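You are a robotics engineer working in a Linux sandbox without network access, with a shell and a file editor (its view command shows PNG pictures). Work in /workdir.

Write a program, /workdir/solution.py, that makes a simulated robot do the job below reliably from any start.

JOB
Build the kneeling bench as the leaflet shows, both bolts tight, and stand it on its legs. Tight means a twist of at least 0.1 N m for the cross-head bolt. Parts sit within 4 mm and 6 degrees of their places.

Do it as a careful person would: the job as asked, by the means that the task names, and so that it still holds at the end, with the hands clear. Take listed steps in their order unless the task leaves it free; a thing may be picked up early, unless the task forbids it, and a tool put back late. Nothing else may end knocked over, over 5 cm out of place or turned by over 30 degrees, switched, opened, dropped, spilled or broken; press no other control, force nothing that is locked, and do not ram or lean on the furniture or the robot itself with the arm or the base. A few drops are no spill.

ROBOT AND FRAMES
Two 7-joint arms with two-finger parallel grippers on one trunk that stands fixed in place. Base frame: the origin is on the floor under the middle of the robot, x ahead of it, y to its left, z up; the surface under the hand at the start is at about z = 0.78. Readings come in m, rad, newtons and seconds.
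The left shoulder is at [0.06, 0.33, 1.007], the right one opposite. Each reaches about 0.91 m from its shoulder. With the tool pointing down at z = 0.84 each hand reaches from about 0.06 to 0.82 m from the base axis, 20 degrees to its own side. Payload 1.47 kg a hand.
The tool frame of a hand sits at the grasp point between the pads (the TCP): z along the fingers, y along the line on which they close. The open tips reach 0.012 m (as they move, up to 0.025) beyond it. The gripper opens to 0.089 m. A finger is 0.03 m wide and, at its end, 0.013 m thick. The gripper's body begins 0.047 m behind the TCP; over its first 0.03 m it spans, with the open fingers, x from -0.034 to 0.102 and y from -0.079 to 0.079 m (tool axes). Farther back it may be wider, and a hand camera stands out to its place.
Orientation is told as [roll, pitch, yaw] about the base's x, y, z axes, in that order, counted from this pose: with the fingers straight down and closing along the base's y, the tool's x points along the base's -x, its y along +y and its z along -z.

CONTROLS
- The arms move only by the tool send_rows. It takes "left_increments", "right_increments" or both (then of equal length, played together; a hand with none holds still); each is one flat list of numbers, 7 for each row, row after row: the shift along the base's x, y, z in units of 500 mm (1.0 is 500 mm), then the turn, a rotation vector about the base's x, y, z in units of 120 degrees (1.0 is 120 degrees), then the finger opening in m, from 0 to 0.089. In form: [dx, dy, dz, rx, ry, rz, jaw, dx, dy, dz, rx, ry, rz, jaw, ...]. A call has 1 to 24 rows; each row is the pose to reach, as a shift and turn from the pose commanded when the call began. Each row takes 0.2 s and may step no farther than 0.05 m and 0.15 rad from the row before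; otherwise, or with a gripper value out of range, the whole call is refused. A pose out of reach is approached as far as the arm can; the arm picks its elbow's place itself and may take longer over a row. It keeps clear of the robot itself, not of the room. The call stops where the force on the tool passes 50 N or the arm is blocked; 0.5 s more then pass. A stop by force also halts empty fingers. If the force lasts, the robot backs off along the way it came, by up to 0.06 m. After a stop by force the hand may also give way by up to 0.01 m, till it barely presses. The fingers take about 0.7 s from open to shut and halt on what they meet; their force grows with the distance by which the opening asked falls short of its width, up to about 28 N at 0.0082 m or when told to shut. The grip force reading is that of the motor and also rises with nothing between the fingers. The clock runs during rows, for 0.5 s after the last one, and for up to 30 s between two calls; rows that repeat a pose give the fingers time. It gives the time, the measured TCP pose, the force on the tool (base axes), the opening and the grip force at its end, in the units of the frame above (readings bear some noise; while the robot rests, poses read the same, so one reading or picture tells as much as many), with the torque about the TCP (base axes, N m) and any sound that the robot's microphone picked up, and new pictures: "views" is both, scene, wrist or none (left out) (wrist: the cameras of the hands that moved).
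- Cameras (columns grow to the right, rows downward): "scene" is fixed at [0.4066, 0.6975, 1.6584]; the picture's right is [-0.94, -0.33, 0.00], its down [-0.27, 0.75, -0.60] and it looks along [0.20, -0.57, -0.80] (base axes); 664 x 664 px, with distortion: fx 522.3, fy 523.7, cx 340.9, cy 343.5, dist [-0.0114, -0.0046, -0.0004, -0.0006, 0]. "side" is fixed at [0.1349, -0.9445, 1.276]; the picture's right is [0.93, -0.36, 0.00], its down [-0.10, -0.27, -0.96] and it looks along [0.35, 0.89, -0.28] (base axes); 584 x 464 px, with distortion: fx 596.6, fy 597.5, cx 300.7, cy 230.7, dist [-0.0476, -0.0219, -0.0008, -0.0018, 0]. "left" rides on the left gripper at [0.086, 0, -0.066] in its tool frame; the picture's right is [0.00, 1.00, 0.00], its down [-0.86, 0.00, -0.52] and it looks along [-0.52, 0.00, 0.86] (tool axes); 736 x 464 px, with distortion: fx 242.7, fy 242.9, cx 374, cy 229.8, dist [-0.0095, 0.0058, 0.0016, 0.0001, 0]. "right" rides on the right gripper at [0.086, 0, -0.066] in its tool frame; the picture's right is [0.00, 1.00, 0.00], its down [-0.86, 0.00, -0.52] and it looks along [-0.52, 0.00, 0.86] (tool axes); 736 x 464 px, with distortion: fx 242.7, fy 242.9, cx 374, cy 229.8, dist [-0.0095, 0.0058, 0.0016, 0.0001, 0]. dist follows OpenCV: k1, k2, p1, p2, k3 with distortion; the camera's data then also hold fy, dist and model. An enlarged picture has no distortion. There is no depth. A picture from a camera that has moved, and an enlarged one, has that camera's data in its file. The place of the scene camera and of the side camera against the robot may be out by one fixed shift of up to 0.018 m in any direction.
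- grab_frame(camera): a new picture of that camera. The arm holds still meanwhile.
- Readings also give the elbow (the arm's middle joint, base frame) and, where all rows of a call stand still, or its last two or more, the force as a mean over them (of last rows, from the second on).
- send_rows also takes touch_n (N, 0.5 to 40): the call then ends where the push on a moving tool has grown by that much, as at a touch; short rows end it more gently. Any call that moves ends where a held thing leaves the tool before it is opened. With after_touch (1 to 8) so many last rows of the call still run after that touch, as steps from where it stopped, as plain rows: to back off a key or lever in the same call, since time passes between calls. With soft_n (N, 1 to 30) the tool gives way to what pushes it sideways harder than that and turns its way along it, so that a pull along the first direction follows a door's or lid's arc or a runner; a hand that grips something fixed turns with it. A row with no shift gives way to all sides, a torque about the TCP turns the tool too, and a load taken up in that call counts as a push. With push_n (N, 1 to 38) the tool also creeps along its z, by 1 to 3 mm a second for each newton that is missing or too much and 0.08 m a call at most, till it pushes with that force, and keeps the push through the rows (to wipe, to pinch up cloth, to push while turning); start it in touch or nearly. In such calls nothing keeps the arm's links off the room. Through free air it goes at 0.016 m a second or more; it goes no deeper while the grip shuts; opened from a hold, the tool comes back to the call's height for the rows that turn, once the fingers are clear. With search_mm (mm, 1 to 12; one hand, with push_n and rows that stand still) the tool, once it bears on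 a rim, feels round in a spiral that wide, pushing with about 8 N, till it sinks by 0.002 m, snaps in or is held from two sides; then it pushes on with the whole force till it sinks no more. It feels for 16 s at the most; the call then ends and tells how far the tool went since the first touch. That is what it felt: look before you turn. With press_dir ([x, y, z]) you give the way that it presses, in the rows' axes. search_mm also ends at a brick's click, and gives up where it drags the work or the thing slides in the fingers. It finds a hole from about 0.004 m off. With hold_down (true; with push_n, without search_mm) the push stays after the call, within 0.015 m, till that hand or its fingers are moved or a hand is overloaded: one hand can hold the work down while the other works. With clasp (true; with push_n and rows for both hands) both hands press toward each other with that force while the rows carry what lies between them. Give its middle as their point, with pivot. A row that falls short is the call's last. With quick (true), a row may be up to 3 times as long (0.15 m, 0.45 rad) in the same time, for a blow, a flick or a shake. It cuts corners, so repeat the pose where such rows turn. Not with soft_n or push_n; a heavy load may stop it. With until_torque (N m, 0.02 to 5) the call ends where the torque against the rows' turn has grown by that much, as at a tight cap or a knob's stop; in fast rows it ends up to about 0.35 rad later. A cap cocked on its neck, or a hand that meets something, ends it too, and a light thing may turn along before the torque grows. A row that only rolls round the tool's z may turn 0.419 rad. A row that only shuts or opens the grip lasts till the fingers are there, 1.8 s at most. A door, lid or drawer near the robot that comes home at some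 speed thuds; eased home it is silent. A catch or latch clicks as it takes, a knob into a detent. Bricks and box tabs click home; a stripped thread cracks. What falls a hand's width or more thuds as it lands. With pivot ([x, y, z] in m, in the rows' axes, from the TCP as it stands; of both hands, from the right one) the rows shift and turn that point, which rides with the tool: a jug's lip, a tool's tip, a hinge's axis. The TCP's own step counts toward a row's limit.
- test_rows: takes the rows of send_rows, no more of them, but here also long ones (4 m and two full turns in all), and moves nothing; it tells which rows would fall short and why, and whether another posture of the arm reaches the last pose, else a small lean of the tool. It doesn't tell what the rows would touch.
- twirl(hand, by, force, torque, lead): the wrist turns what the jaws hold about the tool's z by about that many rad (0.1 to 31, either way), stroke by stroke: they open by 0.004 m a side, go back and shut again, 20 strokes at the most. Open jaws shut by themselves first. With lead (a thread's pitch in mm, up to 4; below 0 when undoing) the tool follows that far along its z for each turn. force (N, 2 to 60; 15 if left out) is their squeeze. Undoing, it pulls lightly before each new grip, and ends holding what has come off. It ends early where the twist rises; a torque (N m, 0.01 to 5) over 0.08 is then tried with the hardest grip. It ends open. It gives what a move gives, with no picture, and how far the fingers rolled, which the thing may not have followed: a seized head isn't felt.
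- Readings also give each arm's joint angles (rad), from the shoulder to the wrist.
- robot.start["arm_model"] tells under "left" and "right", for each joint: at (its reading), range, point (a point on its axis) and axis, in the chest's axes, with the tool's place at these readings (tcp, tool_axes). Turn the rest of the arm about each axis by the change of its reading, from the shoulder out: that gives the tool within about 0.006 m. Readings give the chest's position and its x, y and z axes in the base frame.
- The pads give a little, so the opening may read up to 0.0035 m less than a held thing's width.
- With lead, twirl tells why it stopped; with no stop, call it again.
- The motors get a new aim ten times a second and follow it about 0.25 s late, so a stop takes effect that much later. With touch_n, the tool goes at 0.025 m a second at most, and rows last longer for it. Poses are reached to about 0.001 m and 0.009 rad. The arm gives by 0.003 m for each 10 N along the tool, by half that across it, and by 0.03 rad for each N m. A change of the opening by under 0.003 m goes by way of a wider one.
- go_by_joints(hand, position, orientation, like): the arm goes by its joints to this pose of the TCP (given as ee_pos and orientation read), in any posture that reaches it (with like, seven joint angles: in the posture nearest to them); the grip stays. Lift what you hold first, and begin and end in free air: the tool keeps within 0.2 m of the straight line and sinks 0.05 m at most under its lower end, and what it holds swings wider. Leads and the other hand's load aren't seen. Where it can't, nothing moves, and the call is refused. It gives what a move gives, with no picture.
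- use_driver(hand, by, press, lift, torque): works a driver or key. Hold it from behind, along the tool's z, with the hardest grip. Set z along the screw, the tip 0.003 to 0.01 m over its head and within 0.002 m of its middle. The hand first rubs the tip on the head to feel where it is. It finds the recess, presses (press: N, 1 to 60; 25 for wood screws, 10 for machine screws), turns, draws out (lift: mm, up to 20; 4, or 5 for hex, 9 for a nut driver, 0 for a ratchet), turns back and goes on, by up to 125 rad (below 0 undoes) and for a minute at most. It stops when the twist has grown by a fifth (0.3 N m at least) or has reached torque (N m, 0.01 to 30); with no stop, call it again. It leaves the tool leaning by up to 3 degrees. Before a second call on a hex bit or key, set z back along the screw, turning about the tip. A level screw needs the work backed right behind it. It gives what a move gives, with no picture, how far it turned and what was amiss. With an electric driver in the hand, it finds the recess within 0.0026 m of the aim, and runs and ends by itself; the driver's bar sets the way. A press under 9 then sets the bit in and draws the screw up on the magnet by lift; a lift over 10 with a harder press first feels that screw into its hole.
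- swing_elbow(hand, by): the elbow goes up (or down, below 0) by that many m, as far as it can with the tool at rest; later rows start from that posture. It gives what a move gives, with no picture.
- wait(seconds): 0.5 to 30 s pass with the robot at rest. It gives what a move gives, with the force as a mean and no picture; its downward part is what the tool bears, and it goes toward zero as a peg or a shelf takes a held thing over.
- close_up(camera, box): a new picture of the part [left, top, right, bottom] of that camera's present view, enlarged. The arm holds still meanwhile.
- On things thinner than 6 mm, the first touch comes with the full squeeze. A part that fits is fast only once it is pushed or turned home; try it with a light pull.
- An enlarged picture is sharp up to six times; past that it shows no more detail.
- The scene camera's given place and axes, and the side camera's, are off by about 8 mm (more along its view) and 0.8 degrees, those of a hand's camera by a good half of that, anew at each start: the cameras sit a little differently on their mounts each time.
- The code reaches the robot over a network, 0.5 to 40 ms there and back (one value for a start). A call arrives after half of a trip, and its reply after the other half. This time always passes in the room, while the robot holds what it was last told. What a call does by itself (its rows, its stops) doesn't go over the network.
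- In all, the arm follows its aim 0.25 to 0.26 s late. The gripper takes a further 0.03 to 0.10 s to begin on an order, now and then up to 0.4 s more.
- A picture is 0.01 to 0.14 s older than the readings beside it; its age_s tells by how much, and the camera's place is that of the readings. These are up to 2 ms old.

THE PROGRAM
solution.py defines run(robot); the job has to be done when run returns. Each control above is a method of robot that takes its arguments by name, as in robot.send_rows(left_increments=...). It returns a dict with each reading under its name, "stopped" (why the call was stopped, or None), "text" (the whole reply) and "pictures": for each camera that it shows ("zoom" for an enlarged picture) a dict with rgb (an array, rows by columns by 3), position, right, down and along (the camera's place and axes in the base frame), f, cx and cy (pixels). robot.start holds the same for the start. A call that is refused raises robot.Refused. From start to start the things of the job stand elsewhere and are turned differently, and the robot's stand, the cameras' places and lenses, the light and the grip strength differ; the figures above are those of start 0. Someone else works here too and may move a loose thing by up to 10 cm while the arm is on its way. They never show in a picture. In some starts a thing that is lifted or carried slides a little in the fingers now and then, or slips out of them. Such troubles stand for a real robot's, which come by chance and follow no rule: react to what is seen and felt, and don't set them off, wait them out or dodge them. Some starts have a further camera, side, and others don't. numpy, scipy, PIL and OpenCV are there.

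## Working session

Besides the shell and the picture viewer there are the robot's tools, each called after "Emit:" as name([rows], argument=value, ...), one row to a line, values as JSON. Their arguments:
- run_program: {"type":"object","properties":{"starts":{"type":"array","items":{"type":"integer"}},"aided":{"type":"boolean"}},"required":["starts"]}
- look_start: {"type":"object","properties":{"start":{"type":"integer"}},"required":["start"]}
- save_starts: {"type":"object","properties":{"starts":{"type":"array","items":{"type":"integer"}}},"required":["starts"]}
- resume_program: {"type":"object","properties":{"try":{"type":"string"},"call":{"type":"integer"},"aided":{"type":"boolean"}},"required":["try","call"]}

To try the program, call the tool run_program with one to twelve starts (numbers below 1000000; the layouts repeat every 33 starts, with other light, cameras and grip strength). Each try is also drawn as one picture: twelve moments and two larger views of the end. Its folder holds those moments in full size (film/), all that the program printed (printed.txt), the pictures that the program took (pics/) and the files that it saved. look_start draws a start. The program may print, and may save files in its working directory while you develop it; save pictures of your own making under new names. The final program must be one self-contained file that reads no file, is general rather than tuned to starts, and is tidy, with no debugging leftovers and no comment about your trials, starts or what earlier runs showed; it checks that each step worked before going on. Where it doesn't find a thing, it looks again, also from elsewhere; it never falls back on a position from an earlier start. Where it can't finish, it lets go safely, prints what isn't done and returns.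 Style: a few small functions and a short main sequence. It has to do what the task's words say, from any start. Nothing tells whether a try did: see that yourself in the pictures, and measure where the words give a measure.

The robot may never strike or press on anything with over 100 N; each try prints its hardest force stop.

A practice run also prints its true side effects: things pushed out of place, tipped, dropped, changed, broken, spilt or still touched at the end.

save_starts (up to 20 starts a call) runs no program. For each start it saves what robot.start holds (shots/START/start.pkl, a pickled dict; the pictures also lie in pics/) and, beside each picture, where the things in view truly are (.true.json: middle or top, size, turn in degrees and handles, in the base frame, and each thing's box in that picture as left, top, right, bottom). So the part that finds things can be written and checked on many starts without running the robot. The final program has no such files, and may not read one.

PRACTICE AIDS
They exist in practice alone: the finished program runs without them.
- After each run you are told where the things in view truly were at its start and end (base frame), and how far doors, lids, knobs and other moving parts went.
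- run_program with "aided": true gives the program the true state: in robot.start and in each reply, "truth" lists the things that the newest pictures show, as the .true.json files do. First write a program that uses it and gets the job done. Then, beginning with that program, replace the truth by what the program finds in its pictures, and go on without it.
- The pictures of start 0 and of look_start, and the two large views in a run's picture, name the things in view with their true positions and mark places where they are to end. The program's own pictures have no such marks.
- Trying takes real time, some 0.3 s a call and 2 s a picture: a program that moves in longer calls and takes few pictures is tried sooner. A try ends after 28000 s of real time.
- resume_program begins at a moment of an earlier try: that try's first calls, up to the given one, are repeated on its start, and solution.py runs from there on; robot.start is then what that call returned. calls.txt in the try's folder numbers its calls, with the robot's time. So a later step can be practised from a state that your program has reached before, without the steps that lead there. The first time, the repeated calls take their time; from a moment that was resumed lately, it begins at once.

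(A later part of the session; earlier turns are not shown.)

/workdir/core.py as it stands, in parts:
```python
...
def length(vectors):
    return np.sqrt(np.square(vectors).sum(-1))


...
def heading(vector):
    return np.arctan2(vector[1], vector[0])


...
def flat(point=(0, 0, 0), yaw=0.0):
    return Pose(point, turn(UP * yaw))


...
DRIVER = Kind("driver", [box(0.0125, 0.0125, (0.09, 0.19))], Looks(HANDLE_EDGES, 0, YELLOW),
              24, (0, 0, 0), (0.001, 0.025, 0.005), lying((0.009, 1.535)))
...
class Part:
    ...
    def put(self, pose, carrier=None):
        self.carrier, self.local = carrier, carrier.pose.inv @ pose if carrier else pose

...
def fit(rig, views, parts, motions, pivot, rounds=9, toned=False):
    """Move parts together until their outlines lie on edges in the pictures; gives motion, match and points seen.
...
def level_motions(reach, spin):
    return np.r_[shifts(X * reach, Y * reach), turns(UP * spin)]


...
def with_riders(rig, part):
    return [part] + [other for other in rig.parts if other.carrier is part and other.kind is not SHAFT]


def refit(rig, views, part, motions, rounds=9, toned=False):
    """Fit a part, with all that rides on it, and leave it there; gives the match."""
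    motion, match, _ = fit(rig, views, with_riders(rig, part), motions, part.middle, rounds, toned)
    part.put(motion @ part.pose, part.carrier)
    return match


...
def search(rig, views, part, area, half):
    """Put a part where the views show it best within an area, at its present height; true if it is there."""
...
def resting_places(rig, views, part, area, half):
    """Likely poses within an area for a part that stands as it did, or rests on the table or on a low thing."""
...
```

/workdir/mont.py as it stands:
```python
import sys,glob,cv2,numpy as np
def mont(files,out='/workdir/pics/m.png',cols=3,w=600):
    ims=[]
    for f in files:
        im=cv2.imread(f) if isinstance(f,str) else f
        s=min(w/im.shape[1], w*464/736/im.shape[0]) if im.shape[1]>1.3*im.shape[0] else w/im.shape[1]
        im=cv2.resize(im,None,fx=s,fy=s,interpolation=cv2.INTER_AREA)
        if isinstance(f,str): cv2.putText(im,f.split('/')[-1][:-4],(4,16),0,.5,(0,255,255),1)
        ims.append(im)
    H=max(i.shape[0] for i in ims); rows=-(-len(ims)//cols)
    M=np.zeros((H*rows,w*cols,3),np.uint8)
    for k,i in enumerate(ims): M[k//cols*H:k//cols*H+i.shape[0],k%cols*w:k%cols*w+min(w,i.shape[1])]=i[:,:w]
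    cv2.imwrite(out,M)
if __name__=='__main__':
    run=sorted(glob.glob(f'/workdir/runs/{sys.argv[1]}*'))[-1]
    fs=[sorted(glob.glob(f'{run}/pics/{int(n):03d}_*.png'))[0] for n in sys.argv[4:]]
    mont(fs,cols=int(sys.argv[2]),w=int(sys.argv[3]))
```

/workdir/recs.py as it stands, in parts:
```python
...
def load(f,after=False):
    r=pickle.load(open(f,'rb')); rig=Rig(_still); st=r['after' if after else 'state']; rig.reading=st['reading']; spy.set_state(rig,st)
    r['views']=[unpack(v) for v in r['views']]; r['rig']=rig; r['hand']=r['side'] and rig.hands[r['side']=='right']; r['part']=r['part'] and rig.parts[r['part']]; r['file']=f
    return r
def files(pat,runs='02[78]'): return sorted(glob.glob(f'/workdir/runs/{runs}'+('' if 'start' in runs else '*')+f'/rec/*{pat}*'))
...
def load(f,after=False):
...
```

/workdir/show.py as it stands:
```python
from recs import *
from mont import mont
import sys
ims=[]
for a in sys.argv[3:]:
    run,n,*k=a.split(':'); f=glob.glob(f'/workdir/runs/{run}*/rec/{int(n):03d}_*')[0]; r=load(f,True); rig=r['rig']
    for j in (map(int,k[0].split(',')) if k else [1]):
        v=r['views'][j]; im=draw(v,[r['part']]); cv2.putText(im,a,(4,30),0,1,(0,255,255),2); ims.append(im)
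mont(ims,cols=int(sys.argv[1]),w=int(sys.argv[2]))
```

```bash
cd /workdir; export OMP_NUM_THREADS=1; grep -E "^[0-9]+ [0-9.]+ #(5[3-9]|6[0-9])" runs/053_start44/log.txt | cut -c1-170; grep -E "#(3[5-9]|4[0-4]) " runs/053_start243/log.txt | cut -c1-170; python show.py 2 736 053_start44:57:0,1,2,3 053_start243:39:0,1
```

```text
554 823.5 #53 held driver moved 0.5 err [0.5 0.7 1.1] yaw -14.5/-14.0 tilt 0.3/1 q [0.63, 0.62] max 0.65 
567 832.2 #54 bit driver moved 11.0 err [-0.2  0.5  0. ] yaw -14.5/-14.0 tilt 0.5/1 q [0.6, 0.32] max 0.6 
576 843.9 #55 sight driver moved 4.5 err [ 1.6 -0.1  0. ] yaw -14.6/-14.0 tilt 0.0/2 q [0.48] max 0.48 
596 873.3 #56 locate seat moved 1.1 err [-0.   0.3  0. ] yaw 86.6/-93.0 tilt 0.0/0 q [0.33, 0.51] max 0.52 
596 873.3 #57 sight seat moved 1.4 err [-0.   0.3  0. ] yaw 86.6/-93.0 tilt 0.0/0 q [0.44] max 0.44 
617 934.0 #58 locate seat moved 1.9 err [0.4 0.1 0. ] yaw 86.6/-93.0 tilt 0.0/0 q [0.32, 0.5] max 0.51 
617 934.0 #59 sight seat moved 0.5 err [0.4 0.1 0. ] yaw 86.6/-93.0 tilt 0.0/0 q [0.43] max 0.43 
645 1059.8 #60 locate seat moved 2.2 err [0.4 0.4 0. ] yaw 86.7/-93.0 tilt 0.0/0 q [0.32, 0.49] max 0.52 
645 1059.8 #61 sight seat moved 0.3 err [0.4 0.4 0. ] yaw 86.7/-93.0 tilt 0.0/0 q [0.43] max 0.43 
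668 1150.5 #62 locate seat moved 1.2 err [0.1 1.  0. ] yaw 86.6/-93.0 tilt 0.0/0 q [0.32, 0.49] max 0.51 
668 1150.5 #63 sight seat moved 0.7 err [0.1 1.  0. ] yaw 86.6/-93.0 tilt 0.0/0 q [0.44] max 0.44 
692 1242.0 #64 locate seat moved 2.5 err [0.2 1.  0. ] yaw 86.7/-93.0 tilt 0.0/0 q [0.32, 0.49] max 0.51 
692 1242.0 #65 sight seat moved 0.1 err [0.2 1.  0. ] yaw 86.7/-93.0 tilt 0.0/0 q [0.44] max 0.44 
729 1463.2 #66 locate seat moved 0.0 err [-1.   1.9 -0. ] yaw 86.8/-93.0 tilt 0.0/0 q [0.32, 0.46] max 0.5 
729 1463.2 #67 sight seat moved 1.5 err [-1.   1.9 -0. ] yaw 86.8/-93.0 tilt 0.0/0 q [0.44] max 0.44 
298 426.7 #35 held bolt moved 0.0 err [ 0.6  0.5 -0.4] yaw -6.3/157.0 tilt 0.0/1 q [0.51, 0.34] max 0.52 
309 437.2 #36 seat seat moved 0.8 err [0.6 0.6 0. ] yaw 83.5/-97.0 tilt 0.0/0 q [0.56] max 0.56 
309 437.2 #37 inspect bolt moved 0.8 err [0.5 0.4 0. ] yaw -6.5/157.0 tilt 0.0/0 q [0.6] max 0.6 fitted
309 437.2 #37 inspect seat moved 0.8 err [0.6 0.6 0. ] yaw 83.5/-97.0 tilt 0.0/0 q [0.6] max 0.6 
327 469.3 #38 locate bolt moved 1.2 err [-0.5 -0.5  0.5] yaw -90.0/-172.0 tilt 0.0/0 q [0.58] max 0.58 
327 469.3 #39 sight bolt moved 0.8 err [-0.5 -0.5  0.5] yaw -90.0/-172.0 tilt 0.0/0 q [0.42] max 0.42 
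345 501.1 #40 locate bolt moved 0.1 err [-0.5 -0.4  0.5] yaw -93.6/-172.0 tilt 0.0/0 q [0.56, 0.49] max 0.57 
345 501.1 #41 sight bolt moved 0.1 err [-0.5 -0.4  0.5] yaw -93.6/-172.0 tilt 0.0/0 q [0.0] max 0.0 
363 546.1 #42 locate bolt moved 0.7 err [-0.3  0.3  0.5] yaw -93.2/-172.0 tilt 0.0/0 q [0.55] max 0.55 
363 546.1 #43 sight bolt moved 0.7 err [-0.3  0.3  0.5] yaw -93.2/-172.0 tilt 0.0/0 q [0.0] max 0.0 
370 562.0 #44 sight bolt moved 1.4 err [ 0.8 -0.6  0.5] yaw -93.2/-172.0 tilt 0.0/0 q [0.55] max 0.55 
```

View /workdir/pics/m.png

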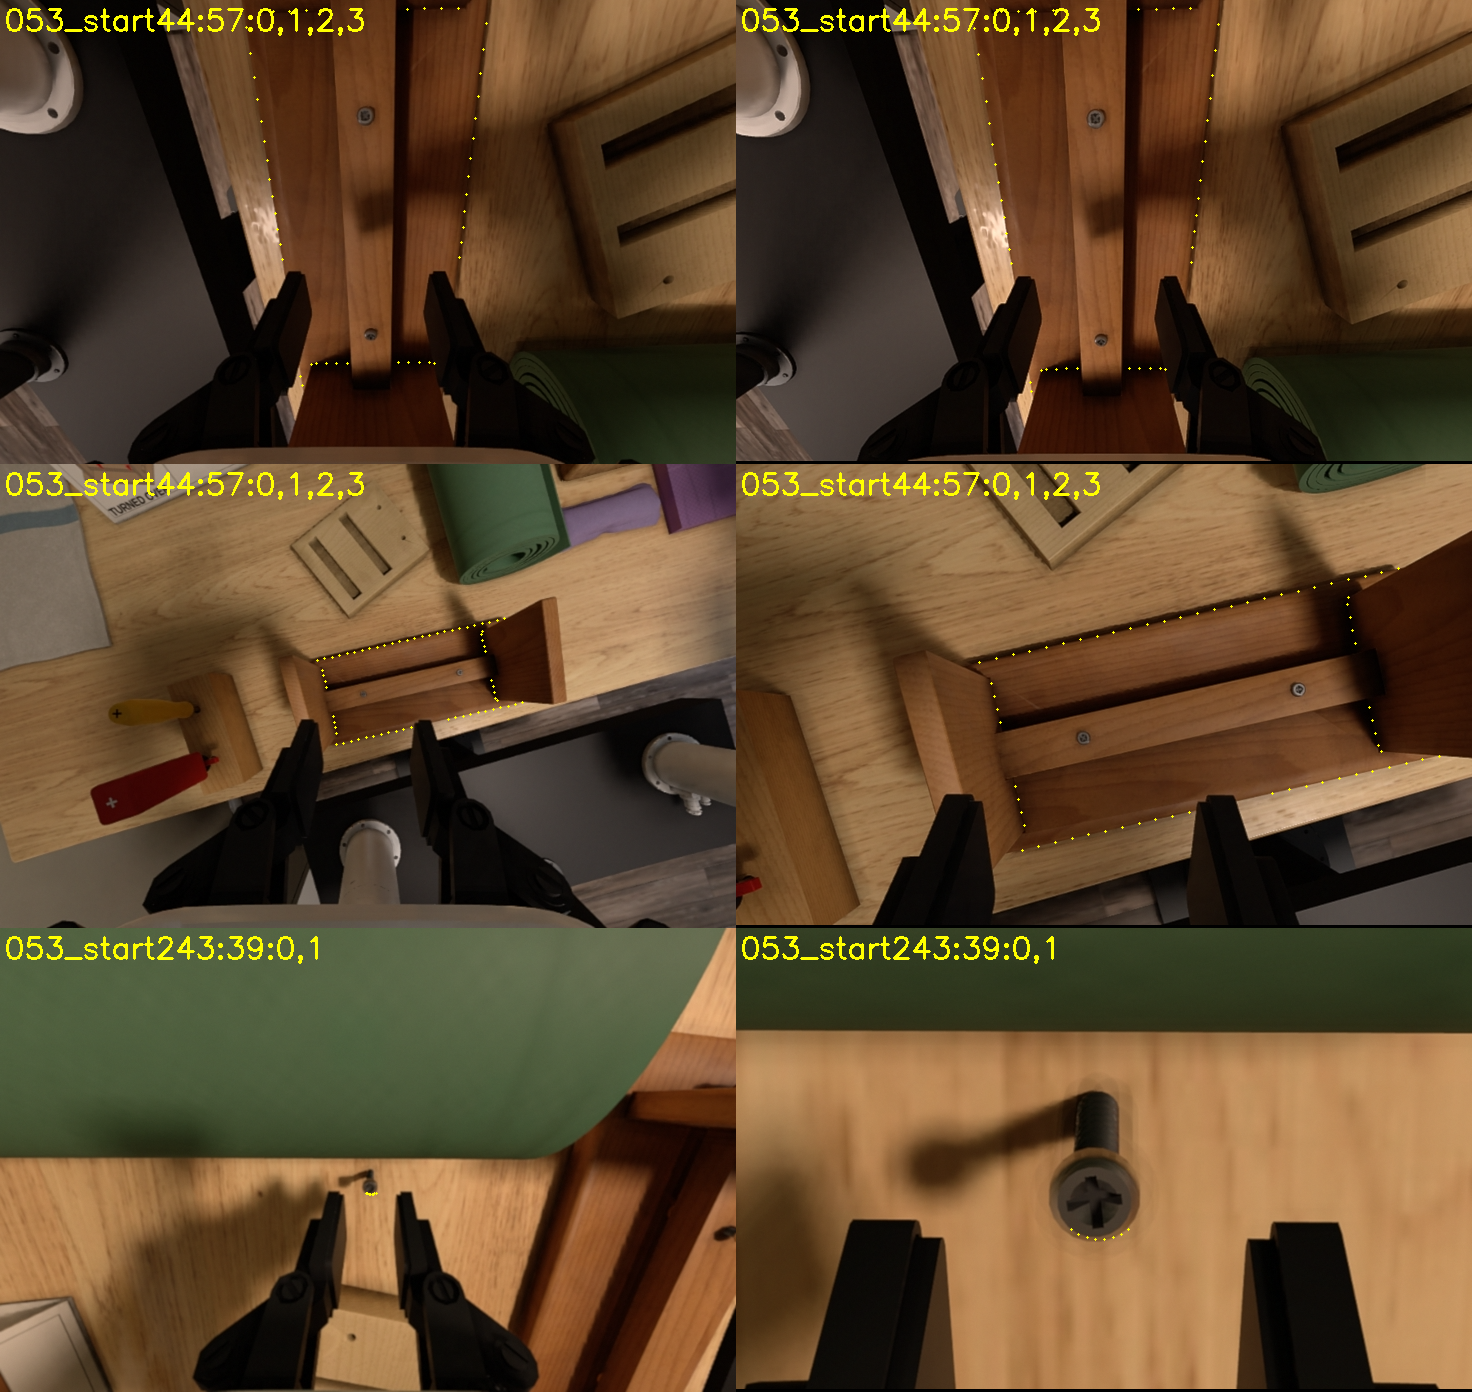

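```bash
cd /workdir; export OMP_NUM_THREADS=1; cat > t_q.py <<'EOF'
import re,glob,collections,numpy as np
D=collections.defaultdict(list)
for f in glob.glob('runs/05[013]*/log.txt')+glob.glob('runs/048*/log.txt'):
    for l in open(f):
        m=re.search(r'#(\d+) (sight|held|seat|inspect|stays|locate) ([a-z ]+?) moved (\S+) err \[(.*?)\].* q \[(.*?)\] max (\S+)',l)
        if m and np.linalg.norm([float(x) for x in m[5].split()])<4:
            q=[float(x) for x in m[6].split(',')] if m[6] else [0]
            D[m[2],m[3]].append((q[0] if m[2] in('sight','seat','stays') else float(m[7]),f.split('/')[1][1:].replace('start','')+':'+m[1]))
for k,v in sorted(D.items()):
    v.sort(); print(k,len(v),'median',v[len(v)//2][0],v[:7])
EOF
python t_q.py; grep -n "SURE" src/*.py | cut -c1-170
```

```text
('held', 'bolt') 134 median 0.71 [(0.4, '53_232:34'), (0.4, '53_243:45'), (0.42, '53_250:44'), (0.44, '53_248:34'), (0.47, '53_248:40'), (0.47, '53_49:34'), (0.48, '53_232:38')]
('held', 'driver') 195 median 0.67 [(0.53, '53_232:48'), (0.54, '51_217:100'), (0.54, '51_217:74'), (0.54, '51_217:80'), (0.54, '51_217:89'), (0.54, '53_232:50'), (0.55, '51_199:55')]
('held', 'leg') 212 median 0.69 [(0.56, '51_204:13'), (0.59, '51_208:5'), (0.6, '51_200:13'), (0.61, '48_106:10'), (0.61, '48_13:2'), (0.61, '48_3:10'), (0.62, '51_202:4')]
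('held', 'locking bar') 177 median 0.72 [(0.59, '51_198:20'), (0.59, '53_232:18'), (0.61, '51_199:23'), (0.64, '48_137:24'), (0.64, '51_198:24'), (0.64, '51_199:31'), (0.65, '48_108:14')]
('inspect', 'bolt') 97 median 0.62 [(0.31, '51_215:47'), (0.56, '51_210:46'), (0.56, '51_210:46'), (0.56, '53_48:36'), (0.56, '53_48:42'), (0.56, '53_48:42'), (0.58, '50_173:36')]
('inspect', 'leg') 126 median 0.62 [(0.36, '51_217:12'), (0.55, '48_12:6'), (0.55, '51_210:9'), (0.55, '53_243:10'), (0.56, '50_169:24'), (0.56, '50_169:24'), (0.57, '48_146:8')]
('inspect', 'locking bar') 124 median 0.77 [(0.54, '51_198:27'), (0.56, '50_169:33'), (0.68, '50_182:30'), (0.69, '48_108:23'), (0.69, '48_12:21'), (0.69, '48_146:23'), (0.69, '51_200:30')]
('inspect', 'seat') 301 median 0.66 [(0.0, '48_108:17'), (0.0, '48_71:11'), (0.0, '48_71:13'), (0.0, '48_71:15'), (0.0, '48_71:17'), (0.0, '48_71:9'), (0.0, '50_165:15')]
('locate', 'bolt') 17 median 0.55 [(0.47, '48_3:29'), (0.48, '48_3:32'), (0.5, '48_3:34'), (0.53, '51_210:47'), (0.54, '51_200:47'), (0.54, '51_210:45'), (0.54, '51_210:53')]
('locate', 'leg') 8 median 0.55 [(0.49, '48_13:9'), (0.5, '48_13:11'), (0.51, '48_13:15'), (0.52, '48_13:13'), (0.55, '48_13:7'), (0.64, '51_199:5'), (0.68, '50_169:16')]
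('locate', 'locking bar') 7 median 0.66 [(0.61, '53_41:27'), (0.64, '51_215:19'), (0.65, '51_202:19'), (0.66, '51_213:19'), (0.67, '51_217:30'), (0.68, '50_165:22'), (0.72, '51_200:23')]
('locate', 'seat') 9 median 0.52 [(0.5, '53_44:66'), (0.51, '53_44:58'), (0.51, '53_44:62'), (0.51, '53_44:64'), (0.52, '51_217:9'), (0.52, '53_44:56'), (0.52, '53_44:60')]
('seat', 'seat') 301 median 0.61 [(0.44, '51_217:10'), (0.46, '48_71:5'), (0.47, '50_169:15'), (0.49, '48_71:14'), (0.5, '48_71:12'), (0.5, '50_169:23'), (0.51, '48_71:10')]
('sight', 'bolt') 79 median 0.62 [(0.0, '53_243:41'), (0.0, '53_243:43'), (0.38, '51_200:48'), (0.39, '48_3:35'), (0.42, '48_3:33'), (0.42, '53_243:39'), (0.5, '48_3:36')]
('sight', 'driver') 56 median 0.56 [(0.46, '53_232:59'), (0.47, '53_41:63'), (0.48, '53_44:55'), (0.5, '51_205:57'), (0.5, '53_44:43'), (0.51, '50_169:51'), (0.51, '50_182:43')]
('sight', 'leg') 85 median 0.59 [(0.3, '48_13:10'), (0.3, '48_13:12'), (0.32, '48_13:14'), (0.32, '48_13:16'), (0.36, '48_13:8'), (0.47, '53_250:3'), (0.49, '48_3:1')]
('sight', 'locking bar') 79 median 0.69 [(0.6, '50_169:29'), (0.61, '53_44:17'), (0.62, '48_3:13'), (0.62, '51_204:17'), (0.62, '51_204:21'), (0.62, '53_44:21'), (0.63, '48_133:15')]
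('sight', 'seat') 58 median 0.56 [(0.43, '53_44:59'), (0.43, '53_44:61'), (0.44, '53_44:57'), (0.44, '53_44:63'), (0.44, '53_44:65'), (0.44, '53_44:67'), (0.48, '53_243:66')]
('stays', 'seat') 271 median 0.53 [(0.36, '48_108:15'), (0.39, '50_169:63'), (0.39, '53_250:19'), (0.4, '51_198:12'), (0.4, '51_217:35'), (0.41, '48_133:17'), (0.41, '48_143:17')]
src/e_fit.py:4:BY_CHANCE, SURE = 0.25, 0.45
src/e_fit.py:227:    there = likeliest(rig, views, part, starts)[0] > SURE + (-0.02 if part.kind is BOLT else 0.05)
src/f_sight.py:190:    if not (part.kind.nests and find_in_bench(rig, views, part, 0.1, SURE + 0.08)):
src/f_sight.py:200:    if refit(hand.rig, views, part, level_motions(0.012, spin), 10) < SURE:
src/f_sight.py:244:    return here > max(near - 0.04, SURE - 0.05)
src/f_sight.py:251:    if match < SURE:
src/f_sight.py:273:        if not find_in_bench(rig, views, part, 0.04, SURE + 0.05 * (kind is LEG)):
src/f_sight.py:289:    if likeliest(rig, riding, shaft, starts, hand.pose.p)[0] > SURE:
src/g_steps.py:615:    if refit(rig, views, seat, level_motions(0.025, 0.08), 11) < SURE:
```

```bash
cd /workdir; export OMP_NUM_THREADS=1; grep -E "#(1[6-9]|2[0-9]) |PRINT|insert|let_go|relay" runs/053_start250/log.txt | sed -n 3,22p | cut -c1-170; echo; grep -E "#(1[6-9]|2[0-2]) " runs/053_start232/log.txt | cut -c1-170; echo; sed -n '/#2[2-3] /,/#30 /p' runs/053_start41/log.txt | cut -c1-170 | head -70
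```

```text
135 192.3 insert right [ 0.5776 -0.2242  0.9406] lean 0.09 roll 2.1 q7 -1.7 jaw 0.0181
143 201.4 let_go right seat [ 0.5795 -0.2256  1.0053] lean 0.00 roll 2.1 q7 -1.8 jaw 0.0396
152 212.0 #16 inspect leg moved 0.8 err [0.2 1.  0. ] yaw 42.0/-138.0 tilt 0.0/0 q [0.61, 0.37] max 0.67 fitted
152 212.0 #16 inspect leg moved 0.3 err [0.3 0.  0. ] yaw 42.0/-138.0 tilt 0.0/0 q [0.61, 0.37] max 0.67 fitted
152 212.0 #16 inspect seat moved 0.5 err [0.2 0.  0. ] yaw 42.0/-138.0 tilt 0.0/0 q [0.61, 0.37] max 0.67 
156 219.0 #17 sight locking bar moved 1.1 err [-0.3 -0.1  0. ] yaw -42.5/-42.0 tilt 0.0/0 q [0.74] max 0.74 
163 226.6 #18 held locking bar moved 16.8 err [ 4.7 -3.  15.5] yaw -42.1/-42.0 tilt 3.5/0 q [0.52, 0.58] max 0.63 
169 239.7 #19 stays seat moved 0.0 err [0.2 0.  0. ] yaw 42.0/-138.0 tilt 0.0/0 q [0.39, 0.39] max 0.39 
175 244.9 #20 seat seat moved 0.7 err [ 0.2 -0.6  0. ] yaw 41.9/-138.0 tilt 0.0/0 q [0.62] max 0.62 
175 244.9 #21 inspect seat moved 0.7 err [ 0.2 -0.6  0. ] yaw 41.9/-138.0 tilt 0.0/0 q [] max 0 
179 250.5 #22 held locking bar moved 0.6 err [ 2.1 -5.3 16. ] yaw -72.2/-72.0 tilt 0.4/4 q [0.65, 0.66] max 0.67 
182 255.9 let_go right [ 0.3884 -0.1696  0.8781] lean 0.07 roll -1.7 q7 1.5 jaw 0.0463
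182 255.9 relay locking bar
187 263.5 #23 sight locking bar moved 6.2 err [-1.2  0.1  0. ] yaw -72.7/-73.0 tilt 0.0/0 q [0.69] max 0.69 
195 271.8 #24 held locking bar moved 0.6 err [0.  0.2 0. ] yaw -72.4/-73.0 tilt 0.6/0 q [0.72, 0.72] max 0.75 
203 291.4 #25 held locking bar moved 0.3 err [-0.9  0.7  0.6] yaw 41.5/41.0 tilt 0.3/0 q [0.7, 0.71] max 0.73 
207 298.4 insert right [ 0.1313 -0.6282  0.841 ] lean 0.18 roll -0.9 q7 1.0 jaw 0.0362
211 311.6 let_go right seat [ 0.2814 -0.4925  0.9011] lean 0.18 roll -1.6 q7 1.6 jaw 0.0455
218 318.6 #26 seat seat moved 0.8 err [0.2 0.2 0. ] yaw 41.8/-138.0 tilt 0.0/0 q [0.61] max 0.61 
218 318.6 #27 inspect locking bar moved 1.0 err [0.3 0.8 0.6] yaw 41.9/42.0 tilt 3.0/3 q [0.36, 0.42] max 0.74 fitted

161 223.6 #16 inspect leg moved 0.7 err [ 0.  -0.1  0. ] yaw 92.0/-88.0 tilt 0.0/0 q [0.62, 0.38] max 0.62 fitted
161 223.6 #16 inspect leg moved 0.4 err [0.2 0.1 0. ] yaw 92.0/-88.0 tilt 0.0/0 q [0.62, 0.38] max 0.62 fitted
161 223.6 #16 inspect seat moved 0.5 err [-0.4 -0.   0. ] yaw 92.0/-88.0 tilt 0.0/0 q [0.62, 0.38] max 0.62 
167 235.6 #17 sight locking bar moved 1.9 err [ 1.  -0.7  0. ] yaw -3.0/-3.0 tilt 0.0/0 q [0.64] max 0.64 
174 243.8 #18 held locking bar moved 0.5 err [ 0.4 -0.3 -1. ] yaw -3.0/-3.0 tilt 0.4/0 q [0.41, 0.48] max 0.59 
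179 253.7 #19 stays seat moved 0.0 err [-0.4 -0.   0. ] yaw 92.0/-88.0 tilt 0.0/0 q [0.43, 0.44] max 0.44 
181 253.7 #20 held locking bar moved 10.4 err [ -0.4   0.1 -10.9] yaw -30.4/-30.0 tilt 7.3/0 q [0.55, 0.55] max 0.64 
192 276.6 #21 sight locking bar moved 1.4 err [0.1 0.1 0. ] yaw -30.6/-31.0 tilt 0.0/0 q [0.63] max 0.63 
199 284.2 #22 held locking bar moved 0.0 err [-0.1  0.1  0.3] yaw -30.8/-31.0 tilt 0.1/0 q [0.7, 0.71] max 0.72 

210 293.2 #22 held locking bar moved 0.7 err [-0.7 -0.   0.9] yaw -38.5/-38.0 tilt 0.1/0 q [0.68, 0.71] max 0.77 
216 310.2   elbow right [-0.0583 -0.4556  1.2505] [-0.0399 -0.3676  1.284 ] tool moved 0.0001 None
219 312.7 #23 held locking bar moved 6.4 err [ 0.6 -3.6 -0.5] yaw 93.6/94.0 tilt 2.0/2 q [0.39, 0.5] max 0.73 
220 316.7      r {'touch_n': 5.0} [0.3636, -0.4392, 0.8423] F [-0.3, 0.5, -1.4] M [-0.1, -0.01, -0.03] jaw 0.0362
223 319.9      r {'touch_n': 2.5} [0.3627, -0.4313, 0.8413] F [0.5, 0.5, -2.0] M [-0.23, -0.01, -0.02] jaw 0.0362
224 320.8      r {'touch_n': 2.5} [0.3621, -0.421, 0.8417] F [-0.3, -0.4, -0.5] M [-0.12, -0.06, 0.02] jaw 0.0362
224 320.8 insert right [ 0.3621 -0.421   0.8417] lean 0.22 roll -1.1 q7 1.3 jaw 0.0362
225 326.1      r {'touch_n': 2.5} [0.3555, -0.3088, 0.8428] F [0.9, 0.6, -0.8] M [-0.09, -0.02, 0.04] jaw 0.0362
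226 329.1      r {'touch_n': 2.5} [0.3527, -0.2591, 0.8428] F [-0.2, 0.8, -0.9] M [-0.02, -0.03, 0.02] jaw 0.0362 stopped in row 12 (right hand): touch; the commanded pos
227 331.2      r {'touch_n': 2.5} [0.3515, -0.2353, 0.8429] F [1.3, -0.1, -0.5] M [-0.02, 0.02, 0.03] jaw 0.0362 stopped in row 8 (right hand): touch; the commanded pose 
228 332.9      r {'touch_n': 2.5} [0.3509, -0.2225, 0.8431] F [-0.1, 0.5, -1.5] M [-0.06, 0.0, 0.02] jaw 0.0362 stopped in row 5 (right hand): touch; the commanded pose n
229 333.6      r {'touch_n': 2.5} [0.3509, -0.2198, 0.8436] F [-0.3, -0.4, -1.3] M [-0.11, 0.0, 0.02] jaw 0.0362
231 336.1 let_go right seat [ 0.3504 -0.2194  0.9037] lean 0.22 roll -1.7 q7 1.9 jaw 0.0453
238 343.0 #24 seat seat moved 0.4 err [-0.3 -0.   0. ] yaw 93.4/-87.0 tilt 0.0/0 q [0.63] max 0.63 
238 343.0 #25 inspect locking bar moved 3.5 err [0.4 0.9 0. ] yaw 93.4/93.0 tilt 2.8/3 q [0.35, 0.39] max 0.73 fitted
238 343.0 #25 inspect seat moved 0.4 err [-0.3 -0.   0. ] yaw 93.4/-87.0 tilt 0.0/0 q [0.35, 0.39] max 0.73 
243 355.2      r {'touch_n': 6} [0.3426, -0.068, 0.8375] F [0.0, 0.1, 0.6] M [0.0, 0.01, 0.02] jaw 0.0453
245 356.9 close_on right locking bar [ 0.3426 -0.0679  0.8341] lean 0.05 roll 0.9 q7 -0.6 jaw 0.0362
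247 360.1      r {'touch_n': 2.5} [0.3398, -0.04, 0.8392] F [-0.6, 0.5, 0.7] M [-0.15, 0.05, -0.07] jaw 0.0362 stopped in row 9 (right hand): touch; the commanded pose no
248 361.3      r {'touch_n': 2.5} [0.3389, -0.0344, 0.839] F [-0.3, -0.7, -0.7] M [0.2, 0.02, 0.05] jaw 0.0362 stopped in row 4 (right hand): touch; the commanded pose no
249 362.2      r {'touch_n': 2.5} [0.3389, -0.0343, 0.839] F [0.6, 0.5, 0.2] M [-0.02, 0.01, 0.01] jaw 0.0362 stopped in row 2 (right hand): touch; the commanded pose now
250 365.6      r {'touch_n': 2.5} [0.3369, 0.0207, 0.8376] F [-0.6, -0.9, 0.2] M [0.25, 0.0, 0.01] jaw 0.0362
252 365.6 #26 held locking bar moved 6.6 err [-0.   0.5 -0.1] yaw 93.5/93.0 tilt 1.6/2 q [0.53, 0.58] max 0.68 
253 367.9      r {'touch_n': 5.0} [0.3359, 0.0314, 0.845] F [-0.1, 0.4, 2.6] M [0.0, -0.11, 0.01] jaw 0.0362
256 370.3      r {'touch_n': 2.5} [0.3358, 0.0304, 0.8449] F [-0.2, -1.3, 0.6] M [-0.06, -0.01, 0.05] jaw 0.0362 stopped in row 2 (right hand): touch; the commanded pose 
259 372.9      r {'touch_n': 2.5} [0.3366, 0.0343, 0.8449] F [-0.2, -0.2, 0.3] M [-0.04, -0.06, 0.01] jaw 0.0362 stopped in row 3 (right hand): touch; the commanded pose 
263 376.2      r {'touch_n': 2.5} [0.3362, 0.0311, 0.8448] F [0.0, -0.1, 0.9] M [-0.06, -0.03, -0.01] jaw 0.0362 stopped in row 3 (right hand): touch; the commanded pose 
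266 379.2      r {'touch_n': 2.5} [0.336, 0.0361, 0.847] F [-1.0, -0.3, -1.1] M [0.03, -0.03, -0.04] jaw 0.0362 stopped in row 5 (right hand): touch; the commanded pose n
270 382.4      r {'touch_n': 2.5} [0.3398, 0.0318, 0.8472] F [0.7, -0.8, 0.9] M [-0.02, 0.0, 0.02] jaw 0.0 stopped in row 2 (right hand): touch; the commanded pose now
274 385.7      r {'touch_n': 2.5} [0.3333, 0.0316, 0.8473] F [-0.6, -0.1, 2.3] M [-0.03, 0.01, 0.03] jaw 0.0 stopped in row 3 (right hand): touch; the commanded pose now
275 386.4 insert right [0.3331 0.0304 0.8472] lean 0.02 roll 0.7 q7 -0.4 jaw 0.0
275 386.4 PRINT Trouble with fitting the locking bar: the locking bar does not go in
275 386.4 ['run', 'fit_bar', 'draw_bar', 'thread_bar', 'insert']
275 386.4 back_away left [0.3014 0.5493 1.1508] lean 0.00 roll 0.3 q7 0.4 jaw 0.0464
277 390.8      r {'touch_n': 10} [0.3332, 0.0293, 0.9065] F [0.5, 0.1, 0.7] M [0.02, 0.0, -0.01] jaw 0.0466
277 390.8 back_away right [0.3332 0.0293 0.9065] lean 0.03 roll 0.7 q7 -0.6 jaw 0.0466
280 397.3   elbow right [ 0.0151 -0.5502  1.2016] [-0.0713 -0.4506  1.248 ] tool moved 0.0004 None
289 414.0   elbow right [-0.0788 -0.4481  1.24  ] [-0.0648 -0.38    1.274 ] tool moved 0.0007 None
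291 417.0   elbow right [-0.1079 -0.4689  1.2089] [-0.1185 -0.3854  1.2374] tool moved 0.0004 None
295 421.4 #27 locate locking bar moved 8.2 err [0.8 0.8 0.1] yaw 94.9/95.0 tilt 1.9/2 q [0.29, 0.3] max 0.61 fitted
297 428.5   elbow right [-0.119  -0.5102  1.1598] [-0.1648 -0.4224  1.1795] tool moved 0.0009 None
304 436.2 #28 seat seat moved 1.0 err [0.3 0.8 0. ] yaw 93.4/-87.0 tilt 0.0/0 q [0.65] max 0.65 
304 436.2 #29 inspect locking bar moved 3.9 err [1.1 0.5 4. ] yaw 94.8/95.0 tilt 0.0/2 q [0.42, 0.32] max 0.67 fitted
304 436.2 #29 inspect seat moved 1.0 err [0.3 0.8 0. ] yaw 93.4/-87.0 tilt 0.0/0 q [0.42, 0.32] max 0.67 
304 436.2 recover
310 448.9      l {'touch_n': 6} [0.3318, 0.0245, 0.839] F [0.5, 0.2, 0.0] M [0.03, 0.04, -0.01] jaw 0.0464
313 451.4 close_on left locking bar [0.3328 0.0244 0.8381] lean 0.00 roll -0.6 q7 -0.6 jaw 0.0361
316 454.4      l {'touch_n': 2.5} [0.3374, 0.0194, 0.8395] F [-1.0, 0.2, -0.7] M [0.25, 0.03, -0.02] jaw 0.0361
318 454.4 #30 held locking bar moved 4.8 err [ 0.  -1.9  0.1] yaw 93.5/93.0 tilt 1.6/2 q [0.42, 0.66] max 0.76 
```

```bash
cd /workdir; export OMP_NUM_THREADS=1; cat > t_x.py <<'EOF'
from recs import *
from multiprocessing import Pool
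def one(f):
    r=load(f); a=load(f,True); rig=r['rig']; part=r['part']; V=r['views'][:6]; good=a['part']; out=[]
    for pose in list(resting_places(rig,V,part,flat(part.middle,heading(rig.front.x)),0.2)):
        part.put(pose); t=refit(rig,V,part,level_motions(.01,.012/part.size),5,toned=True)
        m,q,n=fit(rig,V,with_riders(rig,part),level_motions(.02,.008/part.size),part.middle,7); part.put(m@part.pose)
        out.append((round(float(q),2),round(float(t),2),n,round(length(part.middle-good.middle)*1000)))
    return f.split('/')[-3],sorted(out)[::-1][:6]
F=files('056_locate_seat','053_start44')+files('locate_seat','053_start243')+files('locate_seat','051')
with Pool(2) as P:
    for l in P.imap(one,F): print(*l)
def std(f):
    r=load(f,True); rig=r['rig']; d=rig.one(DRIVER); V=r['views'][:4]
    return f.split('/')[-3][4:],round(float(refit(rig,V,d,level_motions(.003,0))),2)
with Pool(2) as P: print(sorted(P.map(std,files('survey','05[13]')),key=lambda x:x[1]))
EOF
time python t_x.py
```

```text
053_start44 [(0.51, 0.33, 1733, 0), (0.51, 0.33, 1733, 0), (0.51, 0.33, 1733, 0), (0.51, 0.33, 1733, 0), (0.5, 0.35, 258, 159), (0.45, 0.3, 249, 163)]
053_start243 [(0.59, 0.34, 1005, 0), (0.59, 0.34, 1004, 0), (0.59, 0.34, 1004, 0), (0.59, 0.34, 1004, 0), (0.58, 0.34, 1006, 1), (0.42, 0.25, 209, 114)]
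051_start205 [(0.62, 0.39, 1132, 0), (0.6, 0.39, 1131, 0), (0.53, 0.33, 266, 163), (0.44, 0.32, 229, 164), (0.42, 0.29, 238, 155), (0.42, 0.29, 229, 161)]
051_start217 [(0.48, 0.37, 855, 0), (0.48, 0.37, 855, 0), (0.39, 0.28, 349, 160), (0.39, 0.26, 348, 160), (0.38, 0.25, 304, 159), (0.38, 0.24, 320, 163)]
[('start49', 0.48), ('start213', 0.52), ('start43', 0.53), ('start208', 0.54), ('start48', 0.54), ('start250', 0.56), ('start42', 0.56), ('start211', 0.57), ('start217', 0.57), ('start210', 0.58), ('start44', 0.58), ('start47', 0.58), ('start41', 0.59), ('start199', 0.6), ('start200', 0.6), ('start202', 0.6), ('start204', 0.61), ('start232', 0.61), ('start248', 0.61), ('start198', 0.62), ('start205', 0.62), ('start215', 0.62), ('start243', 0.62), ('start51', 0.62)]
real	1m20.999s
user	2m31.700s
sys	0m1.894s
```

```bash
cd /workdir && wc -l src/*.py && grep -n "^def \|^class \|^[A-Z_]* = " src/e_fit.py src/g_steps.py | head -150
```

```text
  133 src/a_geometry.py
  146 src/b_parts.py
  258 src/c_robot.py
  130 src/d_plan.py
  230 src/e_fit.py
  292 src/f_sight.py
  628 src/g_steps.py
   78 src/h_main.py
 1895 total
src/e_fit.py:7:def silhouette(view, part, motion, blockers):
src/e_fit.py:24:def edge_profiles(view, points, outward, reach, tone):
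src/e_fit.py:38:def trial_moves(count):
src/e_fit.py:45:def fit(rig, views, parts, motions, pivot, rounds=9, toned=False):
src/e_fit.py:72:def shifts(*vectors):
src/e_fit.py:76:def turns(*vectors):
src/e_fit.py:80:def level_motions(reach, spin):
src/e_fit.py:84:def all_motions(reach, swing):
src/e_fit.py:88:def grid(frame, half, step):
src/e_fit.py:94:def edge_field(views, points, tone, blockers):
src/e_fit.py:111:def top_rim(part):
src/e_fit.py:121:def guesses(rig, views, part, area, half, count, untoned=0.0):
src/e_fit.py:151:def with_riders(rig, part):
src/e_fit.py:155:def refit(rig, views, part, motions, rounds=9, toned=False):
src/e_fit.py:162:def likeliest(rig, views, part, starts, pivot=None, toned=False):
src/e_fit.py:175:def both_ways(part, pose):
src/e_fit.py:181:def search(rig, views, part, area, half):
src/e_fit.py:196:def rests_there(rig, part, pose):
src/e_fit.py:204:def resting_places(rig, views, part, area, half):
src/e_fit.py:215:def search_fallen(rig, views, part, area, half):
src/g_steps.py:5:def approach(rig, part, plan_for, rise):
src/g_steps.py:26:def close_on(hand, part, grip):
src/g_steps.py:42:def pick(rig, part, plan_for, rise, lift):
src/g_steps.py:53:def bring(hand, place):
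src/g_steps.py:63:def feel(hand, spot, lift):
src/g_steps.py:73:def insert(hand, goal, way, depth, offsets, force, firm):
src/g_steps.py:91:def let_go(hand, pose, carrier, retreat):
src/g_steps.py:99:def put_back(hand):
src/g_steps.py:109:def relay(rig, part, grips, spots, plan_from):
src/g_steps.py:128:def around(a, b, count):
src/g_steps.py:134:def moves(rig, kind, places, plan_for):
src/g_steps.py:151:def corner_grip(side, yaw, lean):
src/g_steps.py:157:ACROSS = (np.pi / 2, -np.pi / 2)
src/g_steps.py:158:LEG_GRIPS = ([pinch(UP * depth, yaw, lean, 0.018, 0.04) for yaw in ACROSS
src/g_steps.py:161:MORTISE_GRIPS = [pinch(-0.005 * UP, yaw, way * np.pi / 4, 0.022, 0.029, -way * FINGER_HALF,
src/g_steps.py:165:def take_deeper(hand, plan):
src/g_steps.py:177:def lower_leg(hand, goal):
src/g_steps.py:196:def set_legs(rig):
src/g_steps.py:217:def bar_grips(offsets, sides, leans):
src/g_steps.py:223:TAIL_GRIPS = bar_grips([-0.1], [np.pi], [-0.18])
src/g_steps.py:226:def slide_bar(hand, end, along):
src/g_steps.py:233:def leave_bar(hand, end):
src/g_steps.py:239:def thread_bar(hand, end, touching):
src/g_steps.py:246:def lay_flat(rig, bar):
src/g_steps.py:259:def start_bar(rig):
src/g_steps.py:281:def draw_bar(rig):
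src/g_steps.py:306:def fit_bar(rig):
src/g_steps.py:319:def lying_grips(height, below, leans, width, jaw):
src/g_steps.py:325:BOLT_GRIPS = [pinch(-0.0075 * UP, 0, lean, 0.011, 0.024, -0.018 * lean) for lean in (0, 0.15, 0.3, 0.45)]
src/g_steps.py:326:LYING_BOLT_GRIPS = lying_grips(-0.0025, 0.0037, (0.57, 0.78, 1.0), 0.011, 0.018)
src/g_steps.py:327:STRAY_BOLT_GRIPS = (lying_grips(-0.0025, 0.0037, (-0.6, -0.3, 0.3), 0.011, 0.018)
src/g_steps.py:332:DRIVER_GRIPS = [pinch(UP * 0.13, 0, lean, 0.028, 0.044, -0.028 * lean)
src/g_steps.py:334:LYING_DRIVER_GRIPS = [grip for height in (0.13, 0.165) for grip in lying_grips(height, 0.009, (0.3, 0.6, 0.9), 0.028, 0.038)]
src/g_steps.py:335:TWIST = 0.2
src/g_steps.py:338:def plan_bolt(rig, bolt, hole, source=None):
src/g_steps.py:348:def drop_in(hand, place):
src/g_steps.py:361:def set_bolts(rig):
src/g_steps.py:376:def rolling(start, goal, spin, pivot):
src/g_steps.py:383:def in_recess(driver, bolt):
src/g_steps.py:388:def centre_on(hand, bolt):
src/g_steps.py:397:def turn_driver(hand, bolt, angle, wait, press, **options):
src/g_steps.py:405:def draw_tight(hand, bolt):
src/g_steps.py:418:def has_slid(driver):
src/g_steps.py:423:def screw(hand, bolt, yaw):
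src/g_steps.py:447:def aim_at(hand, bolt, offset):
src/g_steps.py:456:def drive(hand, bolt):
src/g_steps.py:477:def put_driver_back(rig):
src/g_steps.py:494:def tighten(rig):
src/g_steps.py:520:BAR_ROLL_GRIPS = [pinch(UP * 0.0035, yaw, lean, 0.036, 0.058) for yaw in (0, np.pi) for lean in (0, 0.2, -0.2)]
src/g_steps.py:521:EDGE_ROLL_GRIPS = [pinch(-UP * depth, yaw, lean, 0.02, 0.042, frame=Pose([0, -0.08, -0.01], turn(X * np.pi / 2)))
src/g_steps.py:526:def can_follow(hand, poses):
src/g_steps.py:531:def roll_angle(seat):
src/g_steps.py:535:def ground(seat):
src/g_steps.py:540:def roll_poses(seat, shift, yaw, end):
src/g_steps.py:547:def roll_options(rig, end, grips, back):
src/g_steps.py:566:def way_out(hand, pose, back):
src/g_steps.py:572:def plan_roll(rig, end, grips, back):
src/g_steps.py:589:def carry_over(hand, poses):
src/g_steps.py:599:def roll_bench(rig, end, short, grips, back):
src/g_steps.py:619:def stand_up(rig):
```

```bash
cd /workdir && sed -n '/^def search_fallen/,/^def [a-z_]*(/p' src/e_fit.py; echo -----; sed -n '/^def approach/,/^def [a-z_]*(/p' src/g_steps.py; echo ----; sed -n '/^def locate/,/^def [a-z_]*(/p' src/f_sight.py; echo ---; sed -n '/^def sight(/,/^def [a-z_]*(/p' src/f_sight.py; cat sub.py
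```

```text
def search_fallen(rig, views, part, area, half):
    """Put a part where the views show it best within an area, however it has come to rest; true if it is there."""
    before, found = part.pose, []
    for pose in list(resting_places(rig, views, part, area, half)):
        part.put(pose)
        toned = refit(rig, views, part, level_motions(0.01, 0.012 / part.size), 5, toned=True)
        reach = np.clip(0.2 * part.size, 0.004, 0.02)
        motion, match, count = fit(rig, views, with_riders(rig, part), level_motions(reach, 0.008 / part.size), part.middle, 7)
        found.append(((toned + match - 2 * BY_CHANCE) * np.sqrt(count), motion @ part.pose))
    best = [pose for _, pose in sorted(found, key=first)[::-1]] + [before]
    starts = [(best[0], level_motions(0.003, 0.003 / part.size), 0)]
    starts += [(pose, all_motions(0.015, 0.12), 0.06) for pose in best[:3 * (part.kind is not BOLT)]]
    there = likeliest(rig, views, part, starts)[0] > SURE + (-0.02 if part.kind is BOLT else 0.05)
    if not there:
        part.put(before)
    return there
-----
def approach(rig, part, plan_for, rise):
    """Bring the best hand over a part, looking again until the part is where it was thought to be."""
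    for _ in range(5):
        plan = plan_for()
        if plan.hand is None:
            part.lost = not part.carrier
            raise Trouble(f"no hand can get at the {part.kind.name}")
        if plan.hand is part.carrier:
            return plan
        expected, tool = plan.ways[0][0], plan.ways[0][0] @ plan.grip.pose
        part.put(expected, part.carrier)
        plan.hand.jaw = plan.grip.jaw
        travel(plan.hand, tool + way_up(tool) * rise)
        above = plan.hand.pose
        if not part.fitted:
            sight(plan.hand, part)
        if part.pose.near(expected, 0.008) and plan.hand.pose.near(above, 0.002):
            return plan
    raise Trouble(f"the {part.kind.name} does not stay in its place")


def close_on(hand, part, grip):
----
def locate(rig, part, views=()):
    """Find a part that has left its place, however it has come to rest nearby."""
    part.lost, area = True, flat(part.middle, heading(rig.front.x))
    views = [*views, *(view for side in (0.07, -0.07) for view in look_down(rig, area @ (side * X)))]
    if not (part.kind.nests and find_in_bench(rig, views, part, 0.1, SURE + 0.08)):
        find(rig, views, part, area, 0.2, search_fallen)
        part.put(part.pose, rig.seat if belongs(rig, part) else None)
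    part.lost = False


def sight(hand, part):
---
def sight(hand, part):
    """Check the place of a part from above its grip."""
    views = [hand.look(), hand.look(corners_of(part.boxes), 0.02)]
    spin = 0 if part.kind.turns > 4 and part.pose.z[2] > 0.9 else min(0.2, 0.014 / part.size)
    if refit(hand.rig, views, part, level_motions(0.012, spin), 10) < SURE:
        locate(hand.rig, part, views)


def sight_held_bolt(hand):
def sub(p,*pairs):
    p='/workdir/src/'+[f for f in __import__('os').listdir('/workdir/src') if f.startswith(p)][0]
    s=open(p).read()
    for a,b in zip(pairs[::2],pairs[1::2]):
        if isinstance(a,tuple):
            i=s.index(a[0]); j=s.index(a[1],i) if a[1] else len(s); s=s[:i]+b+s[j:]
        else:
            assert s.count(a)==1,(p,a,s.count(a)); s=s.replace(a,b)
    open(p,'w').write(s)
```

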